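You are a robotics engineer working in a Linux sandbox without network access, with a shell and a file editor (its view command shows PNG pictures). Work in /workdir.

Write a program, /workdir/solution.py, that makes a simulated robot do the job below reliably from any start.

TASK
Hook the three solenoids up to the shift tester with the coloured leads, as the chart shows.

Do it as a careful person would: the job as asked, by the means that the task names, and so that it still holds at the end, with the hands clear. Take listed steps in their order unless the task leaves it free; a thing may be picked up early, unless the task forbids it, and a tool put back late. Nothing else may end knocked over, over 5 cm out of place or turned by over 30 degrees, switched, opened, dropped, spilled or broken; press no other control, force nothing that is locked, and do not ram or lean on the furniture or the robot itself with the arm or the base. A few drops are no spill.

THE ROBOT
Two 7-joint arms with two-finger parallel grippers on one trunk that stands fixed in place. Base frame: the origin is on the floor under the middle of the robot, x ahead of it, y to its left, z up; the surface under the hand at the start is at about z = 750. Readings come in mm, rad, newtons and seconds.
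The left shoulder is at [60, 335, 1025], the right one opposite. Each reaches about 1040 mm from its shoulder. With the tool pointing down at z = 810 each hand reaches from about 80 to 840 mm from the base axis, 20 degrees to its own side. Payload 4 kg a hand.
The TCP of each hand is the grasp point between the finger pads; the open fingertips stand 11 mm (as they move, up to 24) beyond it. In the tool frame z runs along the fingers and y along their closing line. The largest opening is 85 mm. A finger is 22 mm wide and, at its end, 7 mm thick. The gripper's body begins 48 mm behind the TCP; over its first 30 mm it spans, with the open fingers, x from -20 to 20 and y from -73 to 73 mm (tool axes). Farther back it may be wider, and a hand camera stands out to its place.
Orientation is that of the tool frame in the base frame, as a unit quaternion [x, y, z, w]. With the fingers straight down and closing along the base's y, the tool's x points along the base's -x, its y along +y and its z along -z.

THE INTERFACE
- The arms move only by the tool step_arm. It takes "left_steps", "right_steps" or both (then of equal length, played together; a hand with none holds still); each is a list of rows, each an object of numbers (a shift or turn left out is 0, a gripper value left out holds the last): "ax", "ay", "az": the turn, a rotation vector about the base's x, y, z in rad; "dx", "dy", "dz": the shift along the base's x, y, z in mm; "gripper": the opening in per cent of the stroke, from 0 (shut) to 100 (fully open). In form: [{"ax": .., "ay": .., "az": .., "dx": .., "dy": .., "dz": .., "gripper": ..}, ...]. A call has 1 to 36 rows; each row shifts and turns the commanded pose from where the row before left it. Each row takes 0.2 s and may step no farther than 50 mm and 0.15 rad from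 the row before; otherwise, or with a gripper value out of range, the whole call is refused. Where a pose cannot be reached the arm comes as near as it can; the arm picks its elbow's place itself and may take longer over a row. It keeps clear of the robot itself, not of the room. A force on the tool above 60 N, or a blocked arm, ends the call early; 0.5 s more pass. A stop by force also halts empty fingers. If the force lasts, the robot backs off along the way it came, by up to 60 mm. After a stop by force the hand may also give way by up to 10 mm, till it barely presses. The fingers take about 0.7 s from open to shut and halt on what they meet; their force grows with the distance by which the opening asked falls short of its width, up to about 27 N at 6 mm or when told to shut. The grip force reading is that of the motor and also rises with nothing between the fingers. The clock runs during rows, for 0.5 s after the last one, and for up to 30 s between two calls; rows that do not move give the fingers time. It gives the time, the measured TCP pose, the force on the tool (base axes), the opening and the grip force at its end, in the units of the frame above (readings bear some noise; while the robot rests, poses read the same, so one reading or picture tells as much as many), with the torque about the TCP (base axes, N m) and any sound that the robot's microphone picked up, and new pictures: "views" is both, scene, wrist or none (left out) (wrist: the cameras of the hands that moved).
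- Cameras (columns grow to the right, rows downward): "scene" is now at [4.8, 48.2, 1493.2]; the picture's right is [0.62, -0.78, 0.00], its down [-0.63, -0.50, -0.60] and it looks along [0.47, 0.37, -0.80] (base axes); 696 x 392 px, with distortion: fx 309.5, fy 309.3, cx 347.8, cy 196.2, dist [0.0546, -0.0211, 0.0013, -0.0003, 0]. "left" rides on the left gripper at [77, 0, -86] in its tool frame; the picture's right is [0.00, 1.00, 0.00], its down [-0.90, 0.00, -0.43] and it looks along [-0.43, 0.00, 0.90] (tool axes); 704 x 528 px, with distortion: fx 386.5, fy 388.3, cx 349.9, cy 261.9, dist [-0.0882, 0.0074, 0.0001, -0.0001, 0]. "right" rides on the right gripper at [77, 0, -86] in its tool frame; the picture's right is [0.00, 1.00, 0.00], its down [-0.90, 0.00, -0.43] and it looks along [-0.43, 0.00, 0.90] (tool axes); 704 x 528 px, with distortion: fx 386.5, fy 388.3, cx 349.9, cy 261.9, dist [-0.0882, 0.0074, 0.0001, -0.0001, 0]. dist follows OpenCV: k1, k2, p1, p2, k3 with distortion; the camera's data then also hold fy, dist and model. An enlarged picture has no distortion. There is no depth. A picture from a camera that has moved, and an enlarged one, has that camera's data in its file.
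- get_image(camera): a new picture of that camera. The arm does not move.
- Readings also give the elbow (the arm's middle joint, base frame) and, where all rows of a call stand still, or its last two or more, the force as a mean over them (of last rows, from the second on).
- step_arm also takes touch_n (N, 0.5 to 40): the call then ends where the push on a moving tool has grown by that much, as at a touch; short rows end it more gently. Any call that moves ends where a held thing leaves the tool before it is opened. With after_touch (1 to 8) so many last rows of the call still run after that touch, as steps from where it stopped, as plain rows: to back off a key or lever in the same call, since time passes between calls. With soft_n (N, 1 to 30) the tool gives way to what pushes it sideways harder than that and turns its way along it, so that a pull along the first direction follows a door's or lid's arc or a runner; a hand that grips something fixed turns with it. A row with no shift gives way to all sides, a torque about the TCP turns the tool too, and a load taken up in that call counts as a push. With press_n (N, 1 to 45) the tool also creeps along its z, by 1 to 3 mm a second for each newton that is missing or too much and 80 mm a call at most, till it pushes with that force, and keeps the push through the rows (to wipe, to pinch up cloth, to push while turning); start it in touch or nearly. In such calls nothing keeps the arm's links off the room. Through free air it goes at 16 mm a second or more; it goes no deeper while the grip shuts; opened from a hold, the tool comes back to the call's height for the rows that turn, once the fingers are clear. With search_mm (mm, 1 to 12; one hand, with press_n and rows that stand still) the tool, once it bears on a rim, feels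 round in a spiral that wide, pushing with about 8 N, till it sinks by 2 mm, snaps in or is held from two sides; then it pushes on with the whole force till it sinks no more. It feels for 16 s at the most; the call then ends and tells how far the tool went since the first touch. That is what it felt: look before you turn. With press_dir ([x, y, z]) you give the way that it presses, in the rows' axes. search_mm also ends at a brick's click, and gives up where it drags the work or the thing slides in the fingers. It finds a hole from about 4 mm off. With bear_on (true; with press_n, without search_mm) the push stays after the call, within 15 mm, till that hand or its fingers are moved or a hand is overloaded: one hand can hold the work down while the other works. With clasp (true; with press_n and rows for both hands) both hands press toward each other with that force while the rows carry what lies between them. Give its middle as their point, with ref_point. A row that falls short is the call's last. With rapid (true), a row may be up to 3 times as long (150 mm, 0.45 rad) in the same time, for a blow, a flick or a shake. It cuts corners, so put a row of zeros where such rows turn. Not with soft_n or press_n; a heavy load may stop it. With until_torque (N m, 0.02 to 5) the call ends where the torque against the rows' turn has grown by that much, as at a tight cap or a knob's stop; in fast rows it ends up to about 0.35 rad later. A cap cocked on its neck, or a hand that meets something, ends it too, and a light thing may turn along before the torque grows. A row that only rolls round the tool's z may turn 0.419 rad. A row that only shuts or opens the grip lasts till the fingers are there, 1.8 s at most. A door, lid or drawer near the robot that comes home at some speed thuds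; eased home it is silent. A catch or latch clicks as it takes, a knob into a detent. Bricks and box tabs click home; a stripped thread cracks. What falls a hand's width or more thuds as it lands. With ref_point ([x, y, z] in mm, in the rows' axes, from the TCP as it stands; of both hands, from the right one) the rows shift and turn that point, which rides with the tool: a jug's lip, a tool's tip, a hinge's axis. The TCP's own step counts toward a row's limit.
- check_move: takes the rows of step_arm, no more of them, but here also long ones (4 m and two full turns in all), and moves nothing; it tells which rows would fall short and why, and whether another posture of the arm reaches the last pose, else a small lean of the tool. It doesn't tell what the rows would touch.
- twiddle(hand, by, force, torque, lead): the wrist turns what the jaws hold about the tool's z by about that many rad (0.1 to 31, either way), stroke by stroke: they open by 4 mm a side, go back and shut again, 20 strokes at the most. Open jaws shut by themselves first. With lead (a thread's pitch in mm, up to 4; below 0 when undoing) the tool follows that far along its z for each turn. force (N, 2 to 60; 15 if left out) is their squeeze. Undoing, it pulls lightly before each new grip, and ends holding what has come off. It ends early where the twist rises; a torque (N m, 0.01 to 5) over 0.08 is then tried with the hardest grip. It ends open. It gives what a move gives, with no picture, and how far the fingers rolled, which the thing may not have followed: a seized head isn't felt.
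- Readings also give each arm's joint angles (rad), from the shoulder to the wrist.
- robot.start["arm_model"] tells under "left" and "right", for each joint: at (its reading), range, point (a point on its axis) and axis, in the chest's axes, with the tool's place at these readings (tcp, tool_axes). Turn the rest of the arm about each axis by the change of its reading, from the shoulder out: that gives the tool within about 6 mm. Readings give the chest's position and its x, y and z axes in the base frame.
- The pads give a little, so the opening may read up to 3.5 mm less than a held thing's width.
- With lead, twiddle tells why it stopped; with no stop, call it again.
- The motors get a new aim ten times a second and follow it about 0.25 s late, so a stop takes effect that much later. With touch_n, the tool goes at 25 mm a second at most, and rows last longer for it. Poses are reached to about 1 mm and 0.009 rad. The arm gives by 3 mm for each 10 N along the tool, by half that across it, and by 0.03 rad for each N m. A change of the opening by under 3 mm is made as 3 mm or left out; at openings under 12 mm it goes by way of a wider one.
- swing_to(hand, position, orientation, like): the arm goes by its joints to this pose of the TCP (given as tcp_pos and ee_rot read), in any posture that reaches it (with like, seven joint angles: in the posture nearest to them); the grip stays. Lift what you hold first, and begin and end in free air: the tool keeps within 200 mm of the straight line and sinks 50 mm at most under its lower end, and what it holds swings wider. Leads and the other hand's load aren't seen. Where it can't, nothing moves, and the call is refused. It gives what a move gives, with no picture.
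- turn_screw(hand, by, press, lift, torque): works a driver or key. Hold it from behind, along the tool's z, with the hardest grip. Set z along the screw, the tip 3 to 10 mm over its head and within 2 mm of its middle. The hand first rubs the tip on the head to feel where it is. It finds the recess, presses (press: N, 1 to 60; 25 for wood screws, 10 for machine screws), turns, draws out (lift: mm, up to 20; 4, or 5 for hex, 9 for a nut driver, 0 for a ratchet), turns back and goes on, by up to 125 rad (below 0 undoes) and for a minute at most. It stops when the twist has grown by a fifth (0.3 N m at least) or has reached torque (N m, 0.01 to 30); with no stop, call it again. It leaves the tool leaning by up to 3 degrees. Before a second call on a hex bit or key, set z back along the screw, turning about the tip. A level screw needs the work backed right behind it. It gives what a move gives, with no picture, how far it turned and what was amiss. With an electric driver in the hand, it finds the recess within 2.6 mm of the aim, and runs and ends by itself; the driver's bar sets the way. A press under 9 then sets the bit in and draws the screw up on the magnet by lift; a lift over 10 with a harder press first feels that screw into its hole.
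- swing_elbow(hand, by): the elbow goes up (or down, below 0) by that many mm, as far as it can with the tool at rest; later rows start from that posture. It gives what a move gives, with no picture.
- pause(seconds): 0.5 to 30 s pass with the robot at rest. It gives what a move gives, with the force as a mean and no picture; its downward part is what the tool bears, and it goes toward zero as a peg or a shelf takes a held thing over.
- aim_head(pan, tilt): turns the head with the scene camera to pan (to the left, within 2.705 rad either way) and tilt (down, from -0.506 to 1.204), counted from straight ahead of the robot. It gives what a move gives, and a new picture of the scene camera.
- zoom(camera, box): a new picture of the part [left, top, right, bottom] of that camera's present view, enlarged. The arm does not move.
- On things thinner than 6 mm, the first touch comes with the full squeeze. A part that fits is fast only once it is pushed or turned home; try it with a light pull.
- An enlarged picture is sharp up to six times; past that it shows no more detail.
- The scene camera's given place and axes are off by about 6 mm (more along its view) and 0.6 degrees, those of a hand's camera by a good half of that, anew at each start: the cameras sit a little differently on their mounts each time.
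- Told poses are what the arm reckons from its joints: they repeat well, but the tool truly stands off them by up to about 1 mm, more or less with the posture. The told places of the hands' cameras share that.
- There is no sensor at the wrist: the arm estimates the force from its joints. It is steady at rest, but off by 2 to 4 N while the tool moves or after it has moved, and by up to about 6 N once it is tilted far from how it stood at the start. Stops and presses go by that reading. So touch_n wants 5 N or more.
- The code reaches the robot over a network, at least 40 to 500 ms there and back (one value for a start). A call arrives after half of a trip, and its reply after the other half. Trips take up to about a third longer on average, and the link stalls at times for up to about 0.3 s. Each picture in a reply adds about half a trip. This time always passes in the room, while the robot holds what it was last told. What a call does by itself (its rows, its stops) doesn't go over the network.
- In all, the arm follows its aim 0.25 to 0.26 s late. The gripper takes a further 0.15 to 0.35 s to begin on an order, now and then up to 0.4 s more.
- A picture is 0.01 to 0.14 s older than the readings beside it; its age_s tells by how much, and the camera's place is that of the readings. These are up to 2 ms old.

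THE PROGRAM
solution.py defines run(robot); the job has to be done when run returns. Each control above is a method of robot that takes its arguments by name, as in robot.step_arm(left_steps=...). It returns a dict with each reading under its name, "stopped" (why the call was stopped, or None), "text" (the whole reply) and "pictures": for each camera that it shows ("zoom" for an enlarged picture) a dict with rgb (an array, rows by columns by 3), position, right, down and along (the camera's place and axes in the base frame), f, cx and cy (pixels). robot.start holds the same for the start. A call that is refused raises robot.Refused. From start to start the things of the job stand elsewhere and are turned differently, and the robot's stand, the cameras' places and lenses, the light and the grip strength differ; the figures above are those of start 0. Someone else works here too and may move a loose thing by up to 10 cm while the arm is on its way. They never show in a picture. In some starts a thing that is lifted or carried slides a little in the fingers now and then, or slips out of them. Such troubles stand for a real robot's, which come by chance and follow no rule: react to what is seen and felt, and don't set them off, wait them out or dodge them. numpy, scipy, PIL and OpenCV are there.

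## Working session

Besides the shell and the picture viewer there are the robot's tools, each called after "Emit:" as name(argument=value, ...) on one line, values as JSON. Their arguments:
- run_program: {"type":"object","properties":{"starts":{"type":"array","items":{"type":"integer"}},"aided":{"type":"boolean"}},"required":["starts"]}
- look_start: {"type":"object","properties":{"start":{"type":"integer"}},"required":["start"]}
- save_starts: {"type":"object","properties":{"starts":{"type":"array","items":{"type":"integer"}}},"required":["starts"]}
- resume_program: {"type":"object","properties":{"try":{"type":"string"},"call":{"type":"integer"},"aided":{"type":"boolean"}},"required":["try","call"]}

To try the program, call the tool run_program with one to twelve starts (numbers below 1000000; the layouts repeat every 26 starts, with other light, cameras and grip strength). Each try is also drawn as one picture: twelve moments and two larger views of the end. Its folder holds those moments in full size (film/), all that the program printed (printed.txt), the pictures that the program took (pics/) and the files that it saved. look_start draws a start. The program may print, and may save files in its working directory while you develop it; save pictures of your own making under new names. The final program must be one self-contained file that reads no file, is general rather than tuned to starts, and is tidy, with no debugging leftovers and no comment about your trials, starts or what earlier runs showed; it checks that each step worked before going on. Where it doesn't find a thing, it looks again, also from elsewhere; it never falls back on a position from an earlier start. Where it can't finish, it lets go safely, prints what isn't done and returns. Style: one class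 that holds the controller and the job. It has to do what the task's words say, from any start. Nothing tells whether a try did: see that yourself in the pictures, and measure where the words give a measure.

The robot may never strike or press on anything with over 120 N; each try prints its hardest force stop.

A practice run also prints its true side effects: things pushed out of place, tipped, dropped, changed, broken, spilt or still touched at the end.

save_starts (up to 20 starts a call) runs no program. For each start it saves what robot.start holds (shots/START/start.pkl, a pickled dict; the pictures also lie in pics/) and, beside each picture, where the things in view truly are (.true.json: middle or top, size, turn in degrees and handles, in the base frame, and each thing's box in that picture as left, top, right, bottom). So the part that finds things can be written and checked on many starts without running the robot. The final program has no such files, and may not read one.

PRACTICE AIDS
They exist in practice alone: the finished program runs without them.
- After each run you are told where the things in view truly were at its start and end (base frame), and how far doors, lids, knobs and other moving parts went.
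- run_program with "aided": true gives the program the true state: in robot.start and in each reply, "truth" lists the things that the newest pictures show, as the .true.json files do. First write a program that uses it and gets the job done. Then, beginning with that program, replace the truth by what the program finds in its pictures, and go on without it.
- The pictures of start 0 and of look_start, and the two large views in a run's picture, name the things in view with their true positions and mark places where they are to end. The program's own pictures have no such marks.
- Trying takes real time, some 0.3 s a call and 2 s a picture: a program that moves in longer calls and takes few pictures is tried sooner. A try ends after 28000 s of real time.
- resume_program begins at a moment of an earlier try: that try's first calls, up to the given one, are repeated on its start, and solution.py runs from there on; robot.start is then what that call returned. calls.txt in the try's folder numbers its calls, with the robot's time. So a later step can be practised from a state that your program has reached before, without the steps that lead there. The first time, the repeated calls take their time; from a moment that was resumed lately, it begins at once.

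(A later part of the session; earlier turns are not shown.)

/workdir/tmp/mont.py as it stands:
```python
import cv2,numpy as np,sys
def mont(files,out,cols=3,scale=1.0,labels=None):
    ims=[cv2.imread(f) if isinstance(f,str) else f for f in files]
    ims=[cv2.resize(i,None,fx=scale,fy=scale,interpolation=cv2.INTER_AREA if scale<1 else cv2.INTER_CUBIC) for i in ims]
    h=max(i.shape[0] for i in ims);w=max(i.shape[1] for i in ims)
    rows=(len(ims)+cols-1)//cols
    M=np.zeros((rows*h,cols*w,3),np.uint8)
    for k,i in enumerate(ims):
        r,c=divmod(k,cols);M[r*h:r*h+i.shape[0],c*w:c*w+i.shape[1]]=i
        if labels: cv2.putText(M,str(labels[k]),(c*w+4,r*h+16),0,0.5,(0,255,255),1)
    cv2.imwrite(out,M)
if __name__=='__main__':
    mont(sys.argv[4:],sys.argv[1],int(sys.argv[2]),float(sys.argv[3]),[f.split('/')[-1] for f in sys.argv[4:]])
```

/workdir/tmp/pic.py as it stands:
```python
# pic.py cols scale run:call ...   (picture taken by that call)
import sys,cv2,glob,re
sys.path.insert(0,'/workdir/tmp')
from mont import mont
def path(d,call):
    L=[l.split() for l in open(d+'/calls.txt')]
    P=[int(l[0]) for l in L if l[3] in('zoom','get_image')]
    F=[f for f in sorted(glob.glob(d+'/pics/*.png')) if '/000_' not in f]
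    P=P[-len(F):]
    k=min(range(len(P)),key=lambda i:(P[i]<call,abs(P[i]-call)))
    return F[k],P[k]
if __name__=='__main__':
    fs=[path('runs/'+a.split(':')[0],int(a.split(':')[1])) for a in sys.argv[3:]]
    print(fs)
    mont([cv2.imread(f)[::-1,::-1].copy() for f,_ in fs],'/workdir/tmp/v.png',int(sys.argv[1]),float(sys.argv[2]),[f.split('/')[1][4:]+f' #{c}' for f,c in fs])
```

Emit:
run_program(starts=[78,89,95,88,54,55,58,59,61,64,65,66], aided=true)

```text
start 78: the program ran to its end; ended at 614 s after 372 calls; force stops 0; side effects: none; picture: runs/029_start78/film.png
truly, at the start (base frame, mm): red test lead middle [593.0, 517.0, 753.0]; red round-pin plug middle [538.0, 720.0, 757.0], turned 12.0 degrees; red flat connector middle [649.0, 316.0, 757.0], turned -168.0 degrees; yellow test lead middle [598.0, 385.0, 754.0]; yellow round-pin plug middle [629.0, 593.0, 757.0], turned -10.0 degrees; yellow flat connector middle [574.0, 176.0, 757.0], turned 173.0 degrees; blue test lead middle [552.0, 383.0, 753.0]; blue round-pin plug middle [593.0, 586.0, 758.0], turned -18.0 degrees; blue flat connector middle [534.0, 175.0, 757.0], turned 176.0 degrees; scored rotor middle [570.0, -30.0, 787.0], turned -90.0 degrees; flange nut middle [550.0, -160.0, 801.0], turned -90.0 degrees; pump cover middle [550.0, -210.0, 799.0], turned -90.0 degrees; new rotor middle [550.0, -210.0, 796.0], turned -90.0 degrees
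truly, at the end (base frame, mm): red test lead middle [565.0, 463.0, 778.0]; red round-pin plug middle [645.0, 590.0, 798.0], turned -90.0 degrees; red flat connector middle [645.0, 315.0, 798.0], turned -91.0 degrees; yellow test lead middle [572.0, 414.0, 775.0]; yellow round-pin plug middle [645.0, 545.0, 798.0], turned -90.0 degrees; yellow flat connector middle [645.0, 271.0, 798.0], turned -92.0 degrees; blue test lead middle [539.0, 442.0, 775.0]; blue round-pin plug middle [646.0, 500.0, 798.0], turned -90.0 degrees; blue flat connector middle [645.0, 360.0, 798.0], turned -89.0 degrees; hook-up chart middle [888.0, 420.0, 908.0], turned -91.0 degrees; scored rotor middle [570.0, -30.0, 787.0], turned -90.0 degrees; pump cover middle [550.0, -210.0, 799.0], turned -90.0 degrees; scrap tray middle [570.0, -410.0, 766.0], turned -90.0 degrees; new rotor middle [550.0, -210.0, 796.0], turned -90.0 degrees; flange nut middle [550.0, -160.0, 801.0], turned -90.0 degrees
All three leads are hooked up as the chart shows.

start 89: the program ran to its end; ended at 545 s after 345 calls; force stops 0; side effects: none; picture: runs/029_start89/film.png
truly, at the start (base frame, mm): red test lead middle [623.0, 291.0, 754.0]; red round-pin plug middle [582.0, 497.0, 757.0], turned 10.0 degrees; red flat connector middle [659.0, 85.0, 757.0], turned -173.0 degrees; yellow test lead middle [465.0, 379.0, 753.0]; yellow round-pin plug middle [466.0, 590.0, 757.0], turned 0.0 degrees; yellow flat connector middle [464.0, 168.0, 757.0], turned 180.0 degrees; blue test lead middle [628.0, 390.0, 753.0]; blue round-pin plug middle [624.0, 600.0, 757.0], turned 0.0 degrees; blue flat connector middle [615.0, 182.0, 757.0], turned 175.0 degrees; scored rotor middle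 [570.0, -130.0, 787.0], turned -90.0 degrees; flange nut middle [550.0, -260.0, 801.0], turned -90.0 degrees; pump cover middle [550.0, -310.0, 799.0], turned -90.0 degrees; new rotor middle [550.0, -310.0, 796.0], turned -90.0 degrees
truly, at the end (base frame, mm): red test lead middle [558.0, 353.0, 782.0]; red round-pin plug middle [646.0, 490.0, 798.0], turned -90.0 degrees; red flat connector middle [645.0, 216.0, 798.0], turned -91.0 degrees; yellow test lead middle [558.0, 311.0, 782.0]; yellow round-pin plug middle [646.0, 445.0, 798.0], turned -90.0 degrees; yellow flat connector middle [645.0, 170.0, 798.0], turned -91.0 degrees; blue test lead middle [539.0, 342.0, 773.0]; blue round-pin plug middle [645.0, 400.0, 798.0], turned -90.0 degrees; blue flat connector middle [645.0, 260.0, 798.0], turned -90.0 degrees; hook-up chart middle [885.0, 364.0, 908.0], turned -89.0 degrees; pump cover middle [550.0, -310.0, 799.0], turned -90.0 degrees; new rotor middle [550.0, -310.0, 796.0], turned -90.0 degrees; flange nut middle [550.0, -260.0, 801.0], turned -90.0 degrees; scored rotor middle [570.0, -130.0, 787.0], turned -90.0 degrees; scrap tray middle [570.0, -510.0, 766.0], turned -90.0 degrees
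All three leads are hooked up as the chart shows.

start 95: the program ran to its end; ended at 513 s after 308 calls; force stops 0; side effects: none; picture: runs/029_start95/film.png
truly, at the start (base frame, mm): red test lead middle [709.0, 256.0, 753.0]; red round-pin plug middle [675.0, 464.0, 757.0], turned 9.0 degrees; red flat connector middle [743.0, 48.0, 757.0], turned -171.0 degrees; yellow test lead middle [483.0, 384.0, 753.0]; yellow round-pin plug middle [442.0, 591.0, 757.0], turned 11.0 degrees; yellow flat connector middle [525.0, 178.0, 757.0], turned -169.0 degrees; blue test lead middle [640.0, 351.0, 753.0]; blue round-pin plug middle [593.0, 556.0, 757.0], turned 13.0 degrees; blue flat connector middle [687.0, 146.0, 757.0], turned -167.0 degrees; scrap tray middle [620.0, -510.0, 766.0], turned -90.0 degrees; pump cover middle [600.0, -310.0, 799.0], turned -90.0 degrees; new rotor middle [600.0, -310.0, 796.0], turned -90.0 degrees; flange nut middle [600.0, -260.0, 801.0], turned -90.0 degrees; leaflet middle [859.0, -310.0, 883.0], turned -90.0 degrees
truly, at the end (base frame, mm): red test lead middle [610.0, 355.0, 777.0]; red round-pin plug middle [695.0, 490.0, 797.0], turned -90.0 degrees; red flat connector middle [695.0, 215.0, 798.0], turned -90.0 degrees; yellow test lead middle [608.0, 311.0, 781.0]; yellow round-pin plug middle [695.0, 445.0, 798.0], turned -90.0 degrees; yellow flat connector middle [695.0, 170.0, 798.0], turned -91.0 degrees; blue test lead middle [590.0, 342.0, 772.0]; blue round-pin plug middle [696.0, 400.0, 798.0], turned -90.0 degrees; blue flat connector middle [695.0, 260.0, 798.0], turned -90.0 degrees; hook-up chart middle [931.0, 331.0, 908.0], turned -89.0 degrees; scored rotor middle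 [620.0, -130.0, 787.0], turned -90.0 degrees; pump cover middle [600.0, -310.0, 799.0], turned -90.0 degrees; new rotor middle [600.0, -310.0, 796.0], turned -90.0 degrees; flange nut middle [600.0, -260.0, 801.0], turned -90.0 degrees
All three leads are hooked up as the chart shows.

start 88: the program ran to its end; ended at 514 s after 311 calls; force stops 0; side effects: none; picture: runs/029_start88/film.png
truly, at the start (base frame, mm): red test lead middle [581.0, 423.0, 754.0]; red round-pin plug middle [527.0, 617.0, 757.0], turned 5.0 degrees; red flat connector middle [596.0, 232.0, 758.0], turned 160.0 degrees; yellow test lead middle [577.0, 410.0, 754.0]; yellow round-pin plug middle [629.0, 615.0, 757.0], turned -14.0 degrees; yellow flat connector middle [532.0, 204.0, 757.0], turned 170.0 degrees; blue test lead middle [604.0, 339.0, 755.0]; blue round-pin plug middle [559.0, 539.0, 758.0], turned 3.0 degrees; blue flat connector middle [662.0, 141.0, 757.0], turned -169.0 degrees; scored rotor middle [620.0, -130.0, 787.0], turned -90.0 degrees; flange nut middle [600.0, -260.0, 801.0], turned -90.0 degrees
truly, at the end (base frame, mm): red test lead middle [613.0, 350.0, 774.0]; red round-pin plug middle [695.0, 490.0, 798.0], turned -90.0 degrees; red flat connector middle [695.0, 215.0, 798.0], turned -91.0 degrees; yellow test lead middle [611.0, 310.0, 772.0]; yellow round-pin plug middle [695.0, 445.0, 798.0], turned -90.0 degrees; yellow flat connector middle [695.0, 170.0, 798.0], turned -91.0 degrees; blue test lead middle [601.0, 336.0, 771.0]; blue round-pin plug middle [696.0, 400.0, 798.0], turned -89.0 degrees; blue flat connector middle [695.0, 260.0, 798.0], turned -89.0 degrees; hook-up chart middle [936.0, 348.0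, 908.0], turned -89.0 degrees; scored rotor middle [620.0, -130.0, 787.0], turned -90.0 degrees; pump cover middle [600.0, -310.0, 799.0], turned -90.0 degrees; new rotor middle [600.0, -310.0, 796.0], turned -90.0 degrees; flange nut middle [600.0, -260.0, 801.0], turned -90.0 degrees
All three leads are hooked up as the chart shows.

start 54: the program ran to its end; ended at 464 s after 292 calls; force stops 0; side effects: none; picture: runs/029_start54/film.png
truly, at the start (base frame, mm): red test lead middle [624.0, 361.0, 753.0]; red round-pin plug middle [640.0, 571.0, 757.0], turned -4.0 degrees; red flat connector middle [608.0, 151.0, 757.0], turned 176.0 degrees; yellow test lead middle [475.0, 451.0, 754.0]; yellow round-pin plug middle [494.0, 661.0, 757.0], turned -6.0 degrees; yellow flat connector middle [458.0, 242.0, 757.0], turned 175.0 degrees; blue test lead middle [499.0, 319.0, 753.0]; blue round-pin plug middle [437.0, 521.0, 757.0], turned 15.0 degrees; blue flat connector middle [550.0, 116.0, 757.0], turned -165.0 degrees; pump cover middle [550.0, -310.0, 799.0], turned -90.0 degrees; scrap tray middle [570.0, -510.0, 766.0], turned -90.0 degrees; new rotor middle [550.0, -310.0, 796.0], turned -90.0 degrees; flange nut middle [550.0, -260.0, 801.0], turned -90.0 degrees; leaflet middle [809.0, -310.0, 883.0], turned -90.0 degrees; scored rotor middle [570.0, -130.0, 787.0], turned -90.0 degrees
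truly, at the end (base frame, mm): red test lead middle [562.0, 357.0, 774.0]; red round-pin plug middle [645.0, 490.0, 798.0], turned -90.0 degrees; red flat connector middle [645.0, 216.0, 798.0], turned -90.0 degrees; yellow test lead middle [558.0, 312.0, 780.0]; yellow round-pin plug middle [645.0, 445.0, 798.0], turned -90.0 degrees; yellow flat connector middle [645.0, 171.0, 798.0], turned -92.0 degrees; blue test lead middle [540.0, 343.0, 774.0]; blue round-pin plug middle [646.0, 400.0, 798.0], turned -90.0 degrees; blue flat connector middle [645.0, 260.0, 798.0], turned -90.0 degrees; hook-up chart middle [879.0, 331.0, 908.0], turned -88.0 degrees; pump cover middle [550.0, -310.0, 799.0], turned -90.0 degrees; new rotor middle [550.0, -310.0, 796.0], turned -90.0 degrees; flange nut middle [550.0, -260.0, 801.0], turned -90.0 degrees; scored rotor middle [570.0, -130.0, 787.0], turned -90.0 degrees; scrap tray middle [570.0, -510.0, 766.0], turned -90.0 degrees
All three leads are hooked up as the chart shows.

start 55: the program ran to its end; ended at 467 s after 298 calls; force stops 0; side effects: none; picture: runs/029_start55/film.png
truly, at the start (base frame, mm): red test lead middle [552.0, 424.0, 753.0]; red round-pin plug middle [601.0, 629.0, 757.0], turned -13.0 degrees; red flat connector middle [491.0, 223.0, 758.0], turned 161.0 degrees; yellow test lead middle [514.0, 290.0, 753.0]; yellow round-pin plug middle [540.0, 494.0, 757.0], turned -17.0 degrees; yellow flat connector middle [513.0, 82.0, 757.0], turned 175.0 degrees; blue test lead middle [630.0, 387.0, 753.0]; blue round-pin plug middle [689.0, 590.0, 757.0], turned -16.0 degrees; blue flat connector middle [571.0, 185.0, 757.0], turned 164.0 degrees; pump cover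 middle [600.0, -310.0, 799.0], turned -90.0 degrees; new rotor middle [600.0, -310.0, 796.0], turned -90.0 degrees; scrap tray middle [620.0, -510.0, 766.0], turned -90.0 degrees; flange nut middle [600.0, -260.0, 801.0], turned -90.0 degrees; leaflet middle [859.0, -310.0, 883.0], turned -90.0 degrees; scored rotor middle [620.0, -130.0, 787.0], turned -90.0 degrees
truly, at the end (base frame, mm): red test lead middle [613.0, 359.0, 772.0]; red round-pin plug middle [696.0, 490.0, 798.0], turned -90.0 degrees; red flat connector middle [695.0, 215.0, 798.0], turned -91.0 degrees; yellow test lead middle [608.0, 310.0, 782.0]; yellow round-pin plug middle [696.0, 445.0, 798.0], turned -90.0 degrees; yellow flat connector middle [695.0, 170.0, 798.0], turned -91.0 degrees; blue test lead middle [590.0, 342.0, 773.0]; blue round-pin plug middle [695.0, 400.0, 798.0], turned -91.0 degrees; blue flat connector middle [695.0, 260.0, 798.0], turned -89.0 degrees; hook-up chart middle [932.0, 264.0, 908.0], turned -92.0 degrees; scored rotor middle [620.0, -130.0, 787.0], turned -90.0 degrees; pump cover middle [600.0, -310.0, 799.0], turned -90.0 degrees; new rotor middle [600.0, -310.0, 796.0], turned -90.0 degrees; flange nut middle [600.0, -260.0, 801.0], turned -90.0 degrees
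All three leads are hooked up as the chart shows.

start 58: the program ran to its end; ended at 502 s after 290 calls; force stops 0; side effects: none; picture: runs/029_start58/film.png
truly, at the start (base frame, mm): red test lead middle [600.0, 256.0, 754.0]; red round-pin plug middle [633.0, 459.0, 757.0], turned -16.0 degrees; red flat connector middle [592.0, 48.0, 757.0], turned 174.0 degrees; yellow test lead middle [609.0, 343.0, 753.0]; yellow round-pin plug middle [581.0, 551.0, 757.0], turned 7.0 degrees; yellow flat connector middle [635.0, 135.0, 757.0], turned -174.0 degrees; blue test lead middle [529.0, 298.0, 753.0]; blue round-pin plug middle [522.0, 508.0, 757.0], turned 2.0 degrees; blue flat connector middle [536.0, 87.0, 757.0], turned -178.0 degrees; scored rotor middle [570.0, -130.0, 787.0], turned -90.0 degrees
truly, at the end (base frame, mm): red test lead middle [561.0, 356.0, 775.0]; red round-pin plug middle [645.0, 490.0, 798.0], turned -90.0 degrees; red flat connector middle [645.0, 215.0, 798.0], turned -91.0 degrees; yellow test lead middle [560.0, 311.0, 777.0]; yellow round-pin plug middle [645.0, 445.0, 798.0], turned -90.0 degrees; yellow flat connector middle [645.0, 170.0, 798.0], turned -91.0 degrees; blue test lead middle [539.0, 340.0, 774.0]; blue round-pin plug middle [646.0, 400.0, 798.0], turned -90.0 degrees; blue flat connector middle [645.0, 260.0, 798.0], turned -90.0 degrees; hook-up chart middle [875.0, 341.0, 908.0], turned -89.0 degrees; pump cover middle [550.0, -310.0, 799.0], turned -90.0 degrees; new rotor middle [550.0, -310.0, 796.0], turned -90.0 degrees; flange nut middle [550.0, -260.0, 801.0], turned -90.0 degrees; scored rotor middle [570.0, -130.0, 787.0], turned -90.0 degrees; scrap tray middle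 [570.0, -510.0, 766.0], turned -90.0 degrees
All three leads are hooked up as the chart shows.

start 59: the program ran to its end; ended at 466 s after 276 calls; force stops 0; side effects: none; picture: runs/029_start59/film.png
truly, at the start (base frame, mm): red test lead middle [633.0, 340.0, 753.0]; red round-pin plug middle [610.0, 549.0, 757.0], turned 6.0 degrees; red flat connector middle [655.0, 131.0, 757.0], turned -174.0 degrees; yellow test lead middle [461.0, 398.0, 753.0]; yellow round-pin plug middle [505.0, 602.0, 757.0], turned -21.0 degrees; yellow flat connector middle [425.0, 191.0, 757.0], turned 169.0 degrees; blue test lead middle [512.0, 319.0, 753.0]; blue round-pin plug middle [511.0, 529.0, 757.0], turned -4.0 degrees; blue flat connector middle [521.0, 109.0, 757.0], turned -177.0 degrees; scored rotor middle [570.0, -130.0, 787.0], turned -90.0 degrees
truly, at the end (base frame, mm): red test lead middle [561.0, 356.0, 776.0]; red round-pin plug middle [646.0, 490.0, 798.0], turned -90.0 degrees; red flat connector middle [645.0, 215.0, 798.0], turned -90.0 degrees; yellow test lead middle [558.0, 311.0, 783.0]; yellow round-pin plug middle [646.0, 445.0, 798.0], turned -90.0 degrees; yellow flat connector middle [645.0, 170.0, 798.0], turned -90.0 degrees; blue test lead middle [539.0, 340.0, 774.0]; blue round-pin plug middle [646.0, 400.0, 798.0], turned -90.0 degrees; blue flat connector middle [645.0, 260.0, 798.0], turned -90.0 degrees; hook-up chart middle [885.0, 322.0, 908.0], turned -88.0 degrees; pump cover middle [550.0, -310.0, 799.0], turned -90.0 degrees; new rotor middle [550.0, -310.0, 796.0], turned -90.0 degrees; flange nut middle [550.0, -260.0, 801.0], turned -90.0 degrees; scored rotor middle [570.0, -130.0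, 787.0], turned -90.0 degrees; scrap tray middle [570.0, -510.0, 766.0], turned -90.0 degrees
All three leads are hooked up as the chart shows.

start 61: the program ran to its end; ended at 420 s after 276 calls; force stops 0; side effects: none; picture: runs/029_start61/film.png
truly, at the start (base frame, mm): red test lead middle [663.0, 380.0, 753.0]; red round-pin plug middle [625.0, 588.0, 758.0], turned 11.0 degrees; red flat connector middle [700.0, 173.0, 757.0], turned -170.0 degrees; yellow test lead middle [462.0, 556.0, 753.0]; yellow round-pin plug middle [459.0, 767.0, 757.0], turned 1.0 degrees; yellow flat connector middle [465.0, 346.0, 757.0], turned -179.0 degrees; blue test lead middle [622.0, 424.0, 753.0]; blue round-pin plug middle [667.0, 630.0, 757.0], turned -12.0 degrees; blue flat connector middle [577.0, 219.0, 757.0], turned 168.0 degrees; scored rotor middle [620.0, -30.0, 787.0], turned -90.0 degrees; flange nut middle [600.0, -160.0, 801.0], turned -90.0 degrees; pump cover middle [600.0, -210.0, 799.0], turned -90.0 degrees; new rotor middle [600.0, -210.0, 796.0], turned -90.0 degrees
truly, at the end (base frame, mm): red test lead middle [608.0, 456.0, 779.0]; red round-pin plug middle [695.0, 590.0, 797.0], turned -90.0 degrees; red flat connector middle [695.0, 316.0, 798.0], turned -91.0 degrees; yellow test lead middle [607.0, 411.0, 784.0]; yellow round-pin plug middle [696.0, 545.0, 798.0], turned -90.0 degrees; yellow flat connector middle [695.0, 271.0, 798.0], turned -91.0 degrees; blue test lead middle [589.0, 441.0, 773.0]; blue round-pin plug middle [695.0, 500.0, 797.0], turned -90.0 degrees; blue flat connector middle [695.0, 360.0, 798.0], turned -90.0 degrees; hook-up chart middle [945.0, 397.0, 908.0], turned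 -90.0 degrees; scored rotor middle [620.0, -30.0, 787.0], turned -90.0 degrees; pump cover middle [600.0, -210.0, 799.0], turned -90.0 degrees; new rotor middle [600.0, -210.0, 796.0], turned -90.0 degrees; scrap tray middle [620.0, -410.0, 766.0], turned -90.0 degrees; flange nut middle [600.0, -160.0, 801.0], turned -90.0 degrees
All three leads are hooked up as the chart shows.

start 64: the program ran to its end; ended at 778 s after 400 calls; force stops 0; side effects: none; picture: runs/029_start64/film.png
truly, at the start (base frame, mm): red test lead middle [647.0, 405.0, 753.0]; red round-pin plug middle [643.0, 615.0, 757.0], turned 1.0 degrees; red flat connector middle [652.0, 194.0, 757.0], turned -178.0 degrees; yellow test lead middle [495.0, 295.0, 753.0]; yellow round-pin plug middle [491.0, 506.0, 757.0], turned 1.0 degrees; yellow flat connector middle [499.0, 85.0, 757.0], turned -179.0 degrees; blue test lead middle [542.0, 279.0, 753.0]; blue round-pin plug middle [533.0, 489.0, 757.0], turned 3.0 degrees; blue flat connector middle [551.0, 69.0, 757.0], turned -177.0 degrees; scrap tray middle [570.0, -510.0, 766.0], turned -90.0 degrees; pump cover middle [550.0, -310.0, 799.0], turned -90.0 degrees; new rotor middle [550.0, -310.0, 796.0], turned -90.0 degrees; flange nut middle [550.0, -260.0, 801.0], turned -90.0 degrees; leaflet middle [809.0, -310.0, 883.0], turned -90.0 degrees; scored rotor middle [570.0, -130.0, 787.0], turned -90.0 degrees
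truly, at the end (base frame, mm): red test lead middle [565.0, 360.0, 773.0]; red round-pin plug middle [645.0, 490.0, 798.0], turned -90.0 degrees; red flat connector middle [645.0, 215.0, 798.0], turned -91.0 degrees; yellow test lead middle [567.0, 317.0, 778.0]; yellow round-pin plug middle [645.0, 445.0, 798.0], turned -90.0 degrees; yellow flat connector middle [645.0, 170.0, 798.0], turned -91.0 degrees; blue test lead middle [587.0, 295.0, 775.0]; blue round-pin plug middle [646.0, 400.0, 798.0], turned -112.0 degrees; blue flat connector middle [645.0, 260.0, 798.0], turned -90.0 degrees; hook-up chart middle [885.0, 307.0, 908.0], turned -91.0 degrees; pump cover middle [550.0, -310.0, 799.0], turned -90.0 degrees; new rotor middle [550.0, -310.0, 796.0], turned -90.0 degrees; flange nut middle [550.0, -260.0, 801.0], turned -90.0 degrees; scored rotor middle [570.0, -130.0, 787.0], turned -90.0 degrees; scrap tray middle [570.0, -510.0, 766.0], turned -90.0 degrees
All three leads are hooked up as the chart shows.

start 65: the program ran to its end; ended at 371 s after 261 calls; force stops 0; side effects: none; picture: runs/029_start65/film.png
truly, at the start (base frame, mm): red test lead middle [566.0, 416.0, 753.0]; red round-pin plug middle [563.0, 627.0, 757.0], turned 1.0 degrees; red flat connector middle [570.0, 206.0, 757.0], turned -179.0 degrees; yellow test lead middle [443.0, 373.0, 753.0]; yellow round-pin plug middle [482.0, 580.0, 757.0], turned -11.0 degrees; yellow flat connector middle [403.0, 166.0, 757.0], turned 169.0 degrees; blue test lead middle [509.0, 306.0, 753.0]; blue round-pin plug middle [544.0, 514.0, 757.0], turned -10.0 degrees; blue flat connector middle [473.0, 99.0, 757.0], turned 170.0 degrees; scored rotor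 middle [570.0, -130.0, 787.0], turned -90.0 degrees; flange nut middle [550.0, -260.0, 801.0], turned -90.0 degrees
truly, at the end (base frame, mm): red test lead middle [561.0, 357.0, 774.0]; red round-pin plug middle [646.0, 490.0, 798.0], turned -90.0 degrees; red flat connector middle [645.0, 215.0, 798.0], turned -91.0 degrees; yellow test lead middle [558.0, 311.0, 783.0]; yellow round-pin plug middle [646.0, 445.0, 798.0], turned -90.0 degrees; yellow flat connector middle [645.0, 170.0, 798.0], turned -91.0 degrees; blue test lead middle [540.0, 340.0, 773.0]; blue round-pin plug middle [646.0, 400.0, 798.0], turned -90.0 degrees; blue flat connector middle [645.0, 260.0, 798.0], turned -90.0 degrees; hook-up chart middle [884.0, 257.0, 908.0], turned -89.0 degrees; pump cover middle [550.0, -310.0, 799.0], turned -90.0 degrees; new rotor middle [550.0, -310.0, 796.0], turned -90.0 degrees; flange nut middle [550.0, -260.0, 801.0], turned -90.0 degrees; scored rotor middle [570.0, -130.0, 787.0], turned -90.0 degrees; scrap tray middle [570.0, -510.0, 766.0], turned -90.0 degrees
All three leads are hooked up as the chart shows.

start 66: the program ran to its end; ended at 470 s after 270 calls; force stops 0; side effects: none; picture: runs/029_start66/film.png
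truly, at the start (base frame, mm): red test lead middle [647.0, 415.0, 753.0]; red round-pin plug middle [623.0, 625.0, 757.0], turned 7.0 degrees; red flat connector middle [671.0, 206.0, 757.0], turned -173.0 degrees; yellow test lead middle [510.0, 365.0, 753.0]; yellow round-pin plug middle [483.0, 574.0, 757.0], turned 8.0 degrees; yellow flat connector middle [538.0, 156.0, 758.0], turned -171.0 degrees; blue test lead middle [548.0, 305.0, 753.0]; blue round-pin plug middle [608.0, 508.0, 757.0], turned -16.0 degrees; blue flat connector middle [489.0, 104.0, 757.0], turned 164.0 degrees; pump cover middle [600.0, -310.0, 799.0], turned -90.0 degrees; new rotor middle [600.0, -310.0, 796.0], turned -90.0 degrees; scrap tray middle [620.0, -510.0, 766.0], turned -90.0 degrees; flange nut middle [600.0, -260.0, 801.0], turned -90.0 degrees; leaflet middle [859.0, -310.0, 883.0], turned -90.0 degrees; scored rotor middle [620.0, -130.0, 787.0], turned -90.0 degrees
truly, at the end (base frame, mm): red test lead middle [612.0, 357.0, 772.0]; red round-pin plug middle [695.0, 490.0, 798.0], turned -90.0 degrees; red flat connector middle [695.0, 215.0, 797.0], turned -90.0 degrees; yellow test lead middle [612.0, 314.0, 773.0]; yellow round-pin plug middle [695.0, 445.0, 798.0], turned -90.0 degrees; yellow flat connector middle [695.0, 170.0, 798.0], turned -91.0 degrees; blue test lead middle [612.0, 344.0, 772.0]; blue round-pin plug middle [695.0, 400.0, 798.0], turned -90.0 degrees; blue flat connector middle [695.0, 260.0, 798.0], turned -89.0 degrees; hook-up chart middle [943.0, 281.0, 908.0], turned -90.0 degrees; scored rotor middle [620.0, -130.0, 787.0], turned -90.0 degrees; pump cover middle [600.0, -310.0, 799.0], turned -90.0 degrees; new rotor middle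 [600.0, -310.0, 796.0], turned -90.0 degrees; flange nut middle [600.0, -260.0, 801.0], turned -90.0 degrees
All three leads are hooked up as the chart shows.
```

```bash
cd /workdir; python3 tmp/sum.py runs/029_start* | cut -c1-260 | grep -v -E '^  c[0-9]+ [0-9]+s: v3/[0-9] plug [a-zA-Z]{2}\([-0-9.,]*\) IN [0-9]+N( check T T T T T T)?$'
```

```text
runs/029_start54 grip 44.2 end 464s All three leads are hooked up as the chart shows.
 adj 0.25) wiring True
  c23 44s: v3/6 shif rF(608,148,-1.6)
  c39 81s: v3/6 shif rR(645,584,0.7)
  c56 118s: v3/6 plug rF(536,250,-1.4 roll-0.3) IN 15N
  c248 403s: v3/1 plug yR(484,513,1.6) [2.6,-0.7,-1.2 -0.01 e0.12] IN 15N check T T T T T T
runs/029_start55 grip 35.3 end 467s All three leads are hooked up as the chart shows.
 adj 0.18) wiring True
  c23 46s: v3/6 shif bR(690,588,1.3)
  c39 77s: v3/6 plug bF(586,232,-1.8) MISS#6812N IN 15N
  c87 144s: v3/5 nudg bR(686,591,1.0)
runs/029_start58 grip 24.1 end 502s All three leads are hooked up as the chart shows.
 adj 0.21) wiring True
  c23 51s: v3/6 shif yF(635,133,-1.5)
  c117 218s: v3/4 shif yR(585,530,1.0)=no nudg yR(585,530,1.0)
runs/029_start59 grip 28.1 end 466s All three leads are hooked up as the chart shows.
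 adj 0.23) wiring True
  c23 49s: v3/6 shif rF(655,128,-1.5)
runs/029_start61 grip 40.6 end 420s All three leads are hooked up as the chart shows.
 adj 0.33) wiring True
  c23 45s: v3/6 shif bR(666,629,1.3)
runs/029_start64 grip 35.3 end 778s All three leads are hooked up as the chart shows.
 adj 0.36) wiring True
  c23 50s: v3/6 shif rF(653,190,-1.5)
  c39 92s: v3/6 shif rR(628,577,1.0)
  c56 130s: v3/6 plug bF(552,66,-1.5) [-17.9,-0.2,11.6 0.20 e0.28] NOHOLD FAIL
  c81 195s: v3/6 plug bF(546,86,-0.8 roll0.6) STOP#97(touch) IN 14N
  c122 271s: v3/5 plug bR(540,460,1.5) [-0.6,-0.2,-1.9 -0.30 e0.03] FAIL
  c148 326s: v3/5 nudg rF(567,222,-1.7)
  c162 359s: v3/5 plug bR(539,457,1.4) STOP#177(in row 2 (left hand): the held thing left the tool; the comman) FAIL
  c214 456s: v3/4 nudg rR(607,560,1.1)
  c342 678s: v3/1 nudg bR(530,454,1.3)
runs/029_start65 grip 26.0 end 371s All three leads are hooked up as the chart shows.
 adj 0.20) wiring True
runs/029_start66 grip 38.4 end 470s All three leads are hooked up as the chart shows.
 adj 0.29) wiring True
  c23 51s: v3/6 shif rF(671,203,-1.5)
  c151 277s: v3/3 plug rR(619,566,1.3) [0.1,-0.5,-1.9 -0.10 e0.03] IN 14N
runs/029_start78 grip 36.5 end 614s All three leads are hooked up as the chart shows.
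 adj 0.38) wiring True
  c23 47s: v3/6 shif rF(650,314,-1.4)
  c195 317s: v5/2 UNSEEN skip rF(561,304,-1.2 roll1.6)c16 nudg rR(542,727,1.8)
  c215 360s: v5/2 UNSEEN skip rF(565,300,-1.3)c16 plug rR(530,725,1.7) IN 15N
  c259 434s: v3/1 UNSEEN skip rF(568,289,-1.0 roll1.6)c15 shif rF(568,289,-1.0 roll1.6)=no nudg rF(568,289,-1.0 roll1.6) UNSEEN=no
  c272 450s: v3/1 UNSEEN skip rF(569,289,-1.0 roll1.6)c15 nudg rF(569,289,-1.0 roll1.6) UNSEEN=no shif rF(569,289,-1.0 roll1.6)=no
  c284 465s: v3/1 UNSEEN skip rF(569,289,-1.0 roll1.6)c16 shif rF(569,289,-1.0 roll1.6)
  c302 503s: v3/1 plug rF(547,323,-1.3) [2.1,1.0,-2.0 0.04 e0.31] NOHOLD FAIL
runs/029_start88 grip 27.8 end 514s All three leads are hooked up as the chart shows.
 adj 0.31) wiring True
  c23 47s: v3/6 shif bF(663,139,-1.4)
  c39 83s: v7/5 plug bF(586,173,-1.7) STOP#62(in row 3 (left hand): the held thing left the tool; the comman) FAIL
  c62 132s: v7/5 plug bF(580,162,-1.7) [-2.1,-0.5,2.7 0.22 e0.04] IN 13N
  c144 261s: v3/4 skip bR(553,599,1.7)c24 skip rR(537,574,1.8)c7 plug yF(532,203,-1.7) IN 15N
  c226 387s: v3/2 skip bR(554,590,1.6)c17 plug rR(538,568,1.7) IN 14N
runs/029_start89 grip 42.8 end 545s All three leads are hooked up as the chart shows.
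 adj 0.34) wiring True
  c23 44s: v3/6 shif bF(615,180,-1.7)
  c39 78s: v3/6 shif rF(635,118,-0.8)
  c56 116s: v3/6 shif bR(623,574,1.2)
  c111 206s: v3/5 nudg bR(631,601,1.2)
  c125 233s: v3/5 shif bR(620,600,1.2)
runs/029_start95 grip 40.3 end 513s All three leads are hooked up as the chart shows.
 adj 0.34) wiring True
  c23 44s: v3/6 shif bF(688,143,-1.3)
  c39 82s: v3/6 shif rF(743,46,-1.4)
  c56 121s: v3/6 shif rR(676,470,1.7)
  c73 161s: v3/6 plug bF(622,243,-0.8) STOP#89(touch) IN 15N
```

```bash
cd /workdir; show(){ awk -v a=$2 -v b=$3 '/^ *#[0-9]+/{split($1,x,"#"); n=x[2]+0} n>=a&&n<=b' runs/$1/log.txt | grep -v "$4" | cut -c1-200; echo; }; show 029_start64 66 80 'T red\|T yel'; show 029_start64 132 147 'T red\|T yel';  show 029_start64 171 178 'T red\|T yel'; show 029_start88 56 63 'T red\|T yel'; show 029_start95 82 93 'T red\|T yel'
```

```text
      #66 151s p[550.5, 75.6, 891.3] F[0.2, -1.6, -1.4] w30.3/0.1 
      #67 152s p[551.1, 75.3, 839.9] F[-0.6, -1.4, -1.4] w30.3/0.1 
      #68 156s p[551.4, 75.7, 787.8] F[0.5, -0.2, -1.0] w30.3/0.1 
      #69 158s p[551.3, 75.8, 775.5] F[-0.8, 1.4, 0.5] w30.3/0.1 
      #70 159s p[551.5, 75.5, 776.2] F[-2.1, 0.6, 1.2] w20.1/35.4 
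    < take True 
    #71 163s p[550.8, 75.3, 838.3] F[1.2, 0.2, -3.4] w20.1/36.2 
    #72 171s p[559.6, 259.3, 838.5] F[1.4, -1.8, -2.3] w20.1/36.0 
    #73 173s p[583.4, 259.1, 838.9] F[-1.1, -0.3, -1.7] w20.1/35.9 
    #74 175s p[584.8, 259.1, 817.0] F[0.6, -0.6, 0.9] w20.1/35.4 
    > take_aim (blue, flat) <[-4.1, 0.0, 21.5] ypr[-3.142, -0.26, -3.142]> 
      #75 zoom 
      T blue round-pin plug [532.0, 478.0, 757.0] 1.0 90 
      T blue flat connector [592.0, 260.0, 798.0] -90.0 90
        fit <[-17.9, -0.2, 11.6] ypr[0.0, 0.205, 0.24]> 0.279
      < see_held None 
    < take_aim (None, None) 
    #76 177s p[584.8, 259.3, 817.2] F[0.2, -1.4, -0.3] w20.1/35.6 
    #77 179s p[584.4, 259.0, 838.7] F[0.5, -2.2, -2.9] w20.1/35.4 
    #78 181s p[559.5, 260.1, 838.3] F[0.6, -1.9, -1.3] w20.1/36.1 
    #79 190s p[550.8, 74.6, 838.0] F[2.8, -0.6, -1.1] w20.1/35.5 
    > lay_down <[551.1, 75.5, 776.0] ypr[1.62, 0.26, -3.142]> 20.00 
      #80 193s p[551.1, 75.4, 778.2] F[1.7, 0.8, -0.5] w20.1/36.6 

      #132 291s p[539.0, 450.7, 896.2] F[1.4, -0.4, 0.1] w25.5/0.2 
      #133 292s p[539.1, 450.9, 846.9] F[1.1, -0.3, -1.7] w25.2/0.1 
      #134 295s p[539.0, 451.0, 792.6] F[2.7, -0.3, 0.0] w25.2/0.1 
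      #135 298s p[538.9, 451.1, 781.3] F[0.9, -0.2, 2.1] w25.2/0.1 
      #136 299s p[539.1, 451.1, 781.6] F[1.0, -0.2, 2.1] w15.6/35.9 
    < take True 
    #137 303s p[539.1, 450.8, 839.1] F[0.1, -0.2, -0.5] w15.3/35.8 
    #138 306s p[557.7, 399.3, 839.0] F[1.2, -0.9, -0.1] w15.3/35.6 
    #139 309s p[582.3, 399.5, 838.3] F[-0.9, 0.2, -0.9] w15.3/35.9 
    #140 310s p[583.6, 398.8, 822.3] F[0.8, -0.9, 0.8] w15.3/35.8 
    > take_aim (blue, round) <[-2.7, 0.0, 26.7] ypr[3.142, -0.26, 3.142]> 
      #141 zoom 
      T blue round-pin plug [591.0, 399.0, 797.0] 20.0 107 
      T blue flat connector [645.0, 260.0, 798.0] -90.0 89
        fit <[-0.6, -0.2, -1.9] ypr[-0.0, -0.3, 0.09]> 0.034
      < see_held <[592.5, 398.6, 795.3] ypr[-0.006, -0.301, 0.091]> 
      #142 zoom 
      T blue round-pin plug [591.0, 400.0, 797.0] 19.0 107 
      T blue flat connector [645.0, 260.0, 798.0] -90.0 89
      socket 0.94 [-0.   -0.07  0.05]
    < take_aim (<[660.5, 399.0, 797.0] ypr[-0.003, 0.0, 0.0]>, <[-1.7, -0.2, 28.4] ypr[-3.142, 0.04, -3.052]>) 
    #143 313s p[583.0, 399.4, 822.3] F[0.9, 0.1, 1.1] w15.3/35.7 
    #144 315s p[582.7, 399.5, 838.9] F[0.7, -1.0, 0.0] w15.3/36.3 
    #145 317s p[557.9, 398.9, 838.9] F[0.2, 0.1, -0.8] w15.3/35.5 
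    #146 320s p[539.9, 451.0, 839.2] F[2.0, -0.3, -1.2] w15.3/35.6 
    > lay_down <[539.0, 450.9, 781.5] ypr[-1.642, 0.26, 3.142]> 15.00 
      #147 324s p[539.3, 451.0, 787.2] F[2.8, -1.6, -0.3] w15.3/36.0 stopped in row 7 (left hand): the force on the tool changed by as much as was asked; the commanded pose now li

    #171 zoom 
      T blue round-pin plug [539.0, 457.0, 757.0] 137.0 90 
      T blue flat connector [645.0, 260.0, 798.0] -90.0 89
  < look_closely view <[539.3, 456.9, 756.5] ypr[1.4, 0.0, 0.0]> crowd 0
  > plug_in (blue, round) <[537.7, 447.6, 776.0] ypr[-1.742, 0.26, 3.142]> <[539.3, 456.9, 756.5] ypr[1.4, 0.0, 0.0]>
    > take <[537.7, 447.6, 776.0] ypr[-1.742, 0.26, 3.142]> 15.00 
      #172 380s p[538.0, 447.6, 890.7] F[1.8, -0.1, -1.4] w24.5/0.0 
      #173 382s p[537.2, 447.0, 841.0] F[0.9, 1.9, -0.1] w24.5/0.1 
      #174 385s p[538.0, 448.1, 787.4] F[1.1, 0.2, -1.6] w24.5/0.1 
      #175 387s p[537.6, 447.8, 775.9] F[1.4, 0.5, 0.4] w24.5/0.0 
      #176 389s p[537.5, 447.4, 776.1] F[0.3, -0.6, 0.1] w15.3/35.5 
    < take True 
    #177 392s p[537.5, 447.0, 829.4] F[0.2, -0.4, -1.7] w0.0/28.9 stopped in row 2 (left hand): the held thing left the tool; the commanded pose is now the measured one
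  < plug_in False
< try_end True <[539.3, 456.9, 756.5] ypr[1.4, 0.0, 0.0]> crowd 0
=== step at call 177 seated [('blue', 'flat')] cpu 34
> survey  
  #178 393s p[537.4, 446.7, 889.4] F[2.6, -0.3, -1.9] w0.0/28.7 

    #56 zoom 
      T blue round-pin plug [553.0, 580.0, 757.0] 3.0 90 
      T blue flat connector [586.0, 176.0, 760.0] 172.0 78
  < look_closely view <[586.1, 173.1, 757.5] ypr[-1.682, 0.0, -0.0]> crowd 0
  > plug_in (blue, flat) <[587.1, 182.5, 777.0] ypr[1.46, 0.26, -3.142]> <[586.1, 173.1, 757.5] ypr[-1.682, 0.0, -0.0]>
    > take <[587.1, 182.5, 777.0] ypr[1.46, 0.26, -3.142]> 20.00 
      #57 121s p[586.9, 182.4, 892.7] F[0.7, 1.3, -1.2] w30.4/0.0 
      #58 122s p[587.5, 182.6, 840.9] F[0.7, 0.0, -0.2] w30.4/0.1 
      #59 125s p[586.8, 182.9, 787.9] F[1.0, 1.5, -1.5] w30.4/0.0 
      #60 127s p[587.2, 182.1, 777.5] F[0.8, 0.5, 0.8] w30.4/0.1 
      #61 128s p[587.2, 182.1, 777.7] F[0.6, 0.4, 1.0] w20.0/28.1 
    < take True 
    #62 132s p[587.2, 182.6, 840.1] F[0.1, 0.9, -2.1] w0.0/20.4 stopped in row 3 (left hand): the held thing left the tool; the commanded pose is now the measured one
  < plug_in False
< try_end True <[586.1, 173.1, 757.5] ypr[-1.682, 0.0, -0.0]> crowd 0
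=== step at call 62 seated [] cpu 19
> survey  
  #63 133s p[586.4, 182.2, 890.4] F[1.8, 1.5, -2.3] w0.0/20.5 

    #82 zoom 
      T blue round-pin plug [578.0, 601.0, 757.0] -46.0 90 
      T blue flat connector [622.0, 245.0, 757.0] -142.0 90
  < look_closely view <[622.2, 243.1, 757.9] ypr[-0.842, 0.0, 0.098]> crowd 0
  > plug_in (blue, flat) <[614.4, 248.9, 777.3] ypr[2.274, 0.259, 3.04]> <[622.2, 243.1, 757.9] ypr[-0.842, 0.0, 0.098]>
    > take <[614.4, 248.9, 777.3] ypr[2.274, 0.259, 3.04]> 20.00 
      #83 179s p[612.8, 246.7, 892.4] F[0.2, 1.0, -0.7] w30.4/0.0 
      #84 180s p[612.7, 247.4, 841.5] F[3.2, 1.2, -0.2] w30.4/0.0 
      #85 183s p[613.9, 248.0, 788.6] F[0.5, 1.6, 1.7] w30.4/0.1 
      #86 185s p[613.6, 249.1, 777.3] F[2.1, -0.2, 3.1] w30.4/0.4 
      #87 186s p[614.0, 248.8, 777.4] F[1.2, 0.4, 4.2] w20.8/40.4 
    < take True 
    > press_flat flat <[-4.1, 0.0, 21.4] ypr[3.142, -0.26, 3.142]> 
      #88 188s p[615.0, 250.8, 783.4] F[1.2, 0.9, -1.2] w20.8/40.4 
      #89 189s p[615.7, 249.8, 778.2] F[1.2, 2.0, 1.2] w20.8/40.7 stopped in row 5 (left hand): the force on the tool changed by as much as was asked; the commanded pose now li
      #90 192s p[618.7, 247.9, 776.6] F[-4.9, 5.4, 23.8] w19.9/40.4 
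      #91 194s p[618.1, 247.6, 787.5] F[2.7, -0.8, -2.1] w19.9/41.1 
    < press_flat <[-4.1, -0.2, 21.3] ypr[-3.141, -0.262, 3.132]> 
    #92 197s p[617.9, 247.2, 839.6] F[1.5, 1.3, -4.1] w19.9/41.0 
    #93 198s p[609.3, 247.6, 839.4] F[3.2, 1.0, -1.0] w19.9/41.0 
```

```bash
cd /workdir; grep -n "zoom" runs/029_start78/log.txt | awk -F'#' '{print $2}' | awk '{printf "%s ",$1}'; echo; grep -B8 "NOHOLD\|see_held None" runs/029_start78/log.txt | cut -c1-150; python3 tmp/pic.py 3 0.7 029_start78:208 029_start78:268 029_start78:321 029_start64:75 029_start64:141 029_start54:267
```

```text
7 9 11 13 15 17 19 21 23 48 58 59 87 98 99 127 138 139 165 176 177 208 210 228 230 240 241 268 272 280 282 292 311 321 336 346 347 369 371 
      #321 zoom 
      T red round-pin plug [645.0, 590.0, 798.0] -90.0 90 
      T red flat connector [592.0, 317.0, 798.0] -90.0 90 
      T yellow round-pin plug [646.0, 545.0, 798.0] -90.0 90 
      T yellow flat connector [645.0, 269.0, 798.0] -88.0 90 
      T blue round-pin plug [646.0, 500.0, 798.0] -90.0 90 
      T blue flat connector [645.0, 360.0, 798.0] -90.0 91
        fit <[2.1, 1.0, -2.0] ypr[0.0, 0.04, -0.06]> 0.312
      < see_held None 
[('runs/029_start78/pics/242_zoom.png', 208), ('runs/029_start78/pics/307_zoom.png', 268), ('runs/029_start78/pics/363_zoom.png', 321), ('runs/029_start64/pics/096_zoom.png', 75), ('runs/029_start64/pics/172_zoom.png', 141), ('runs/029_start54/pics/306_zoom.png', 267)]
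```

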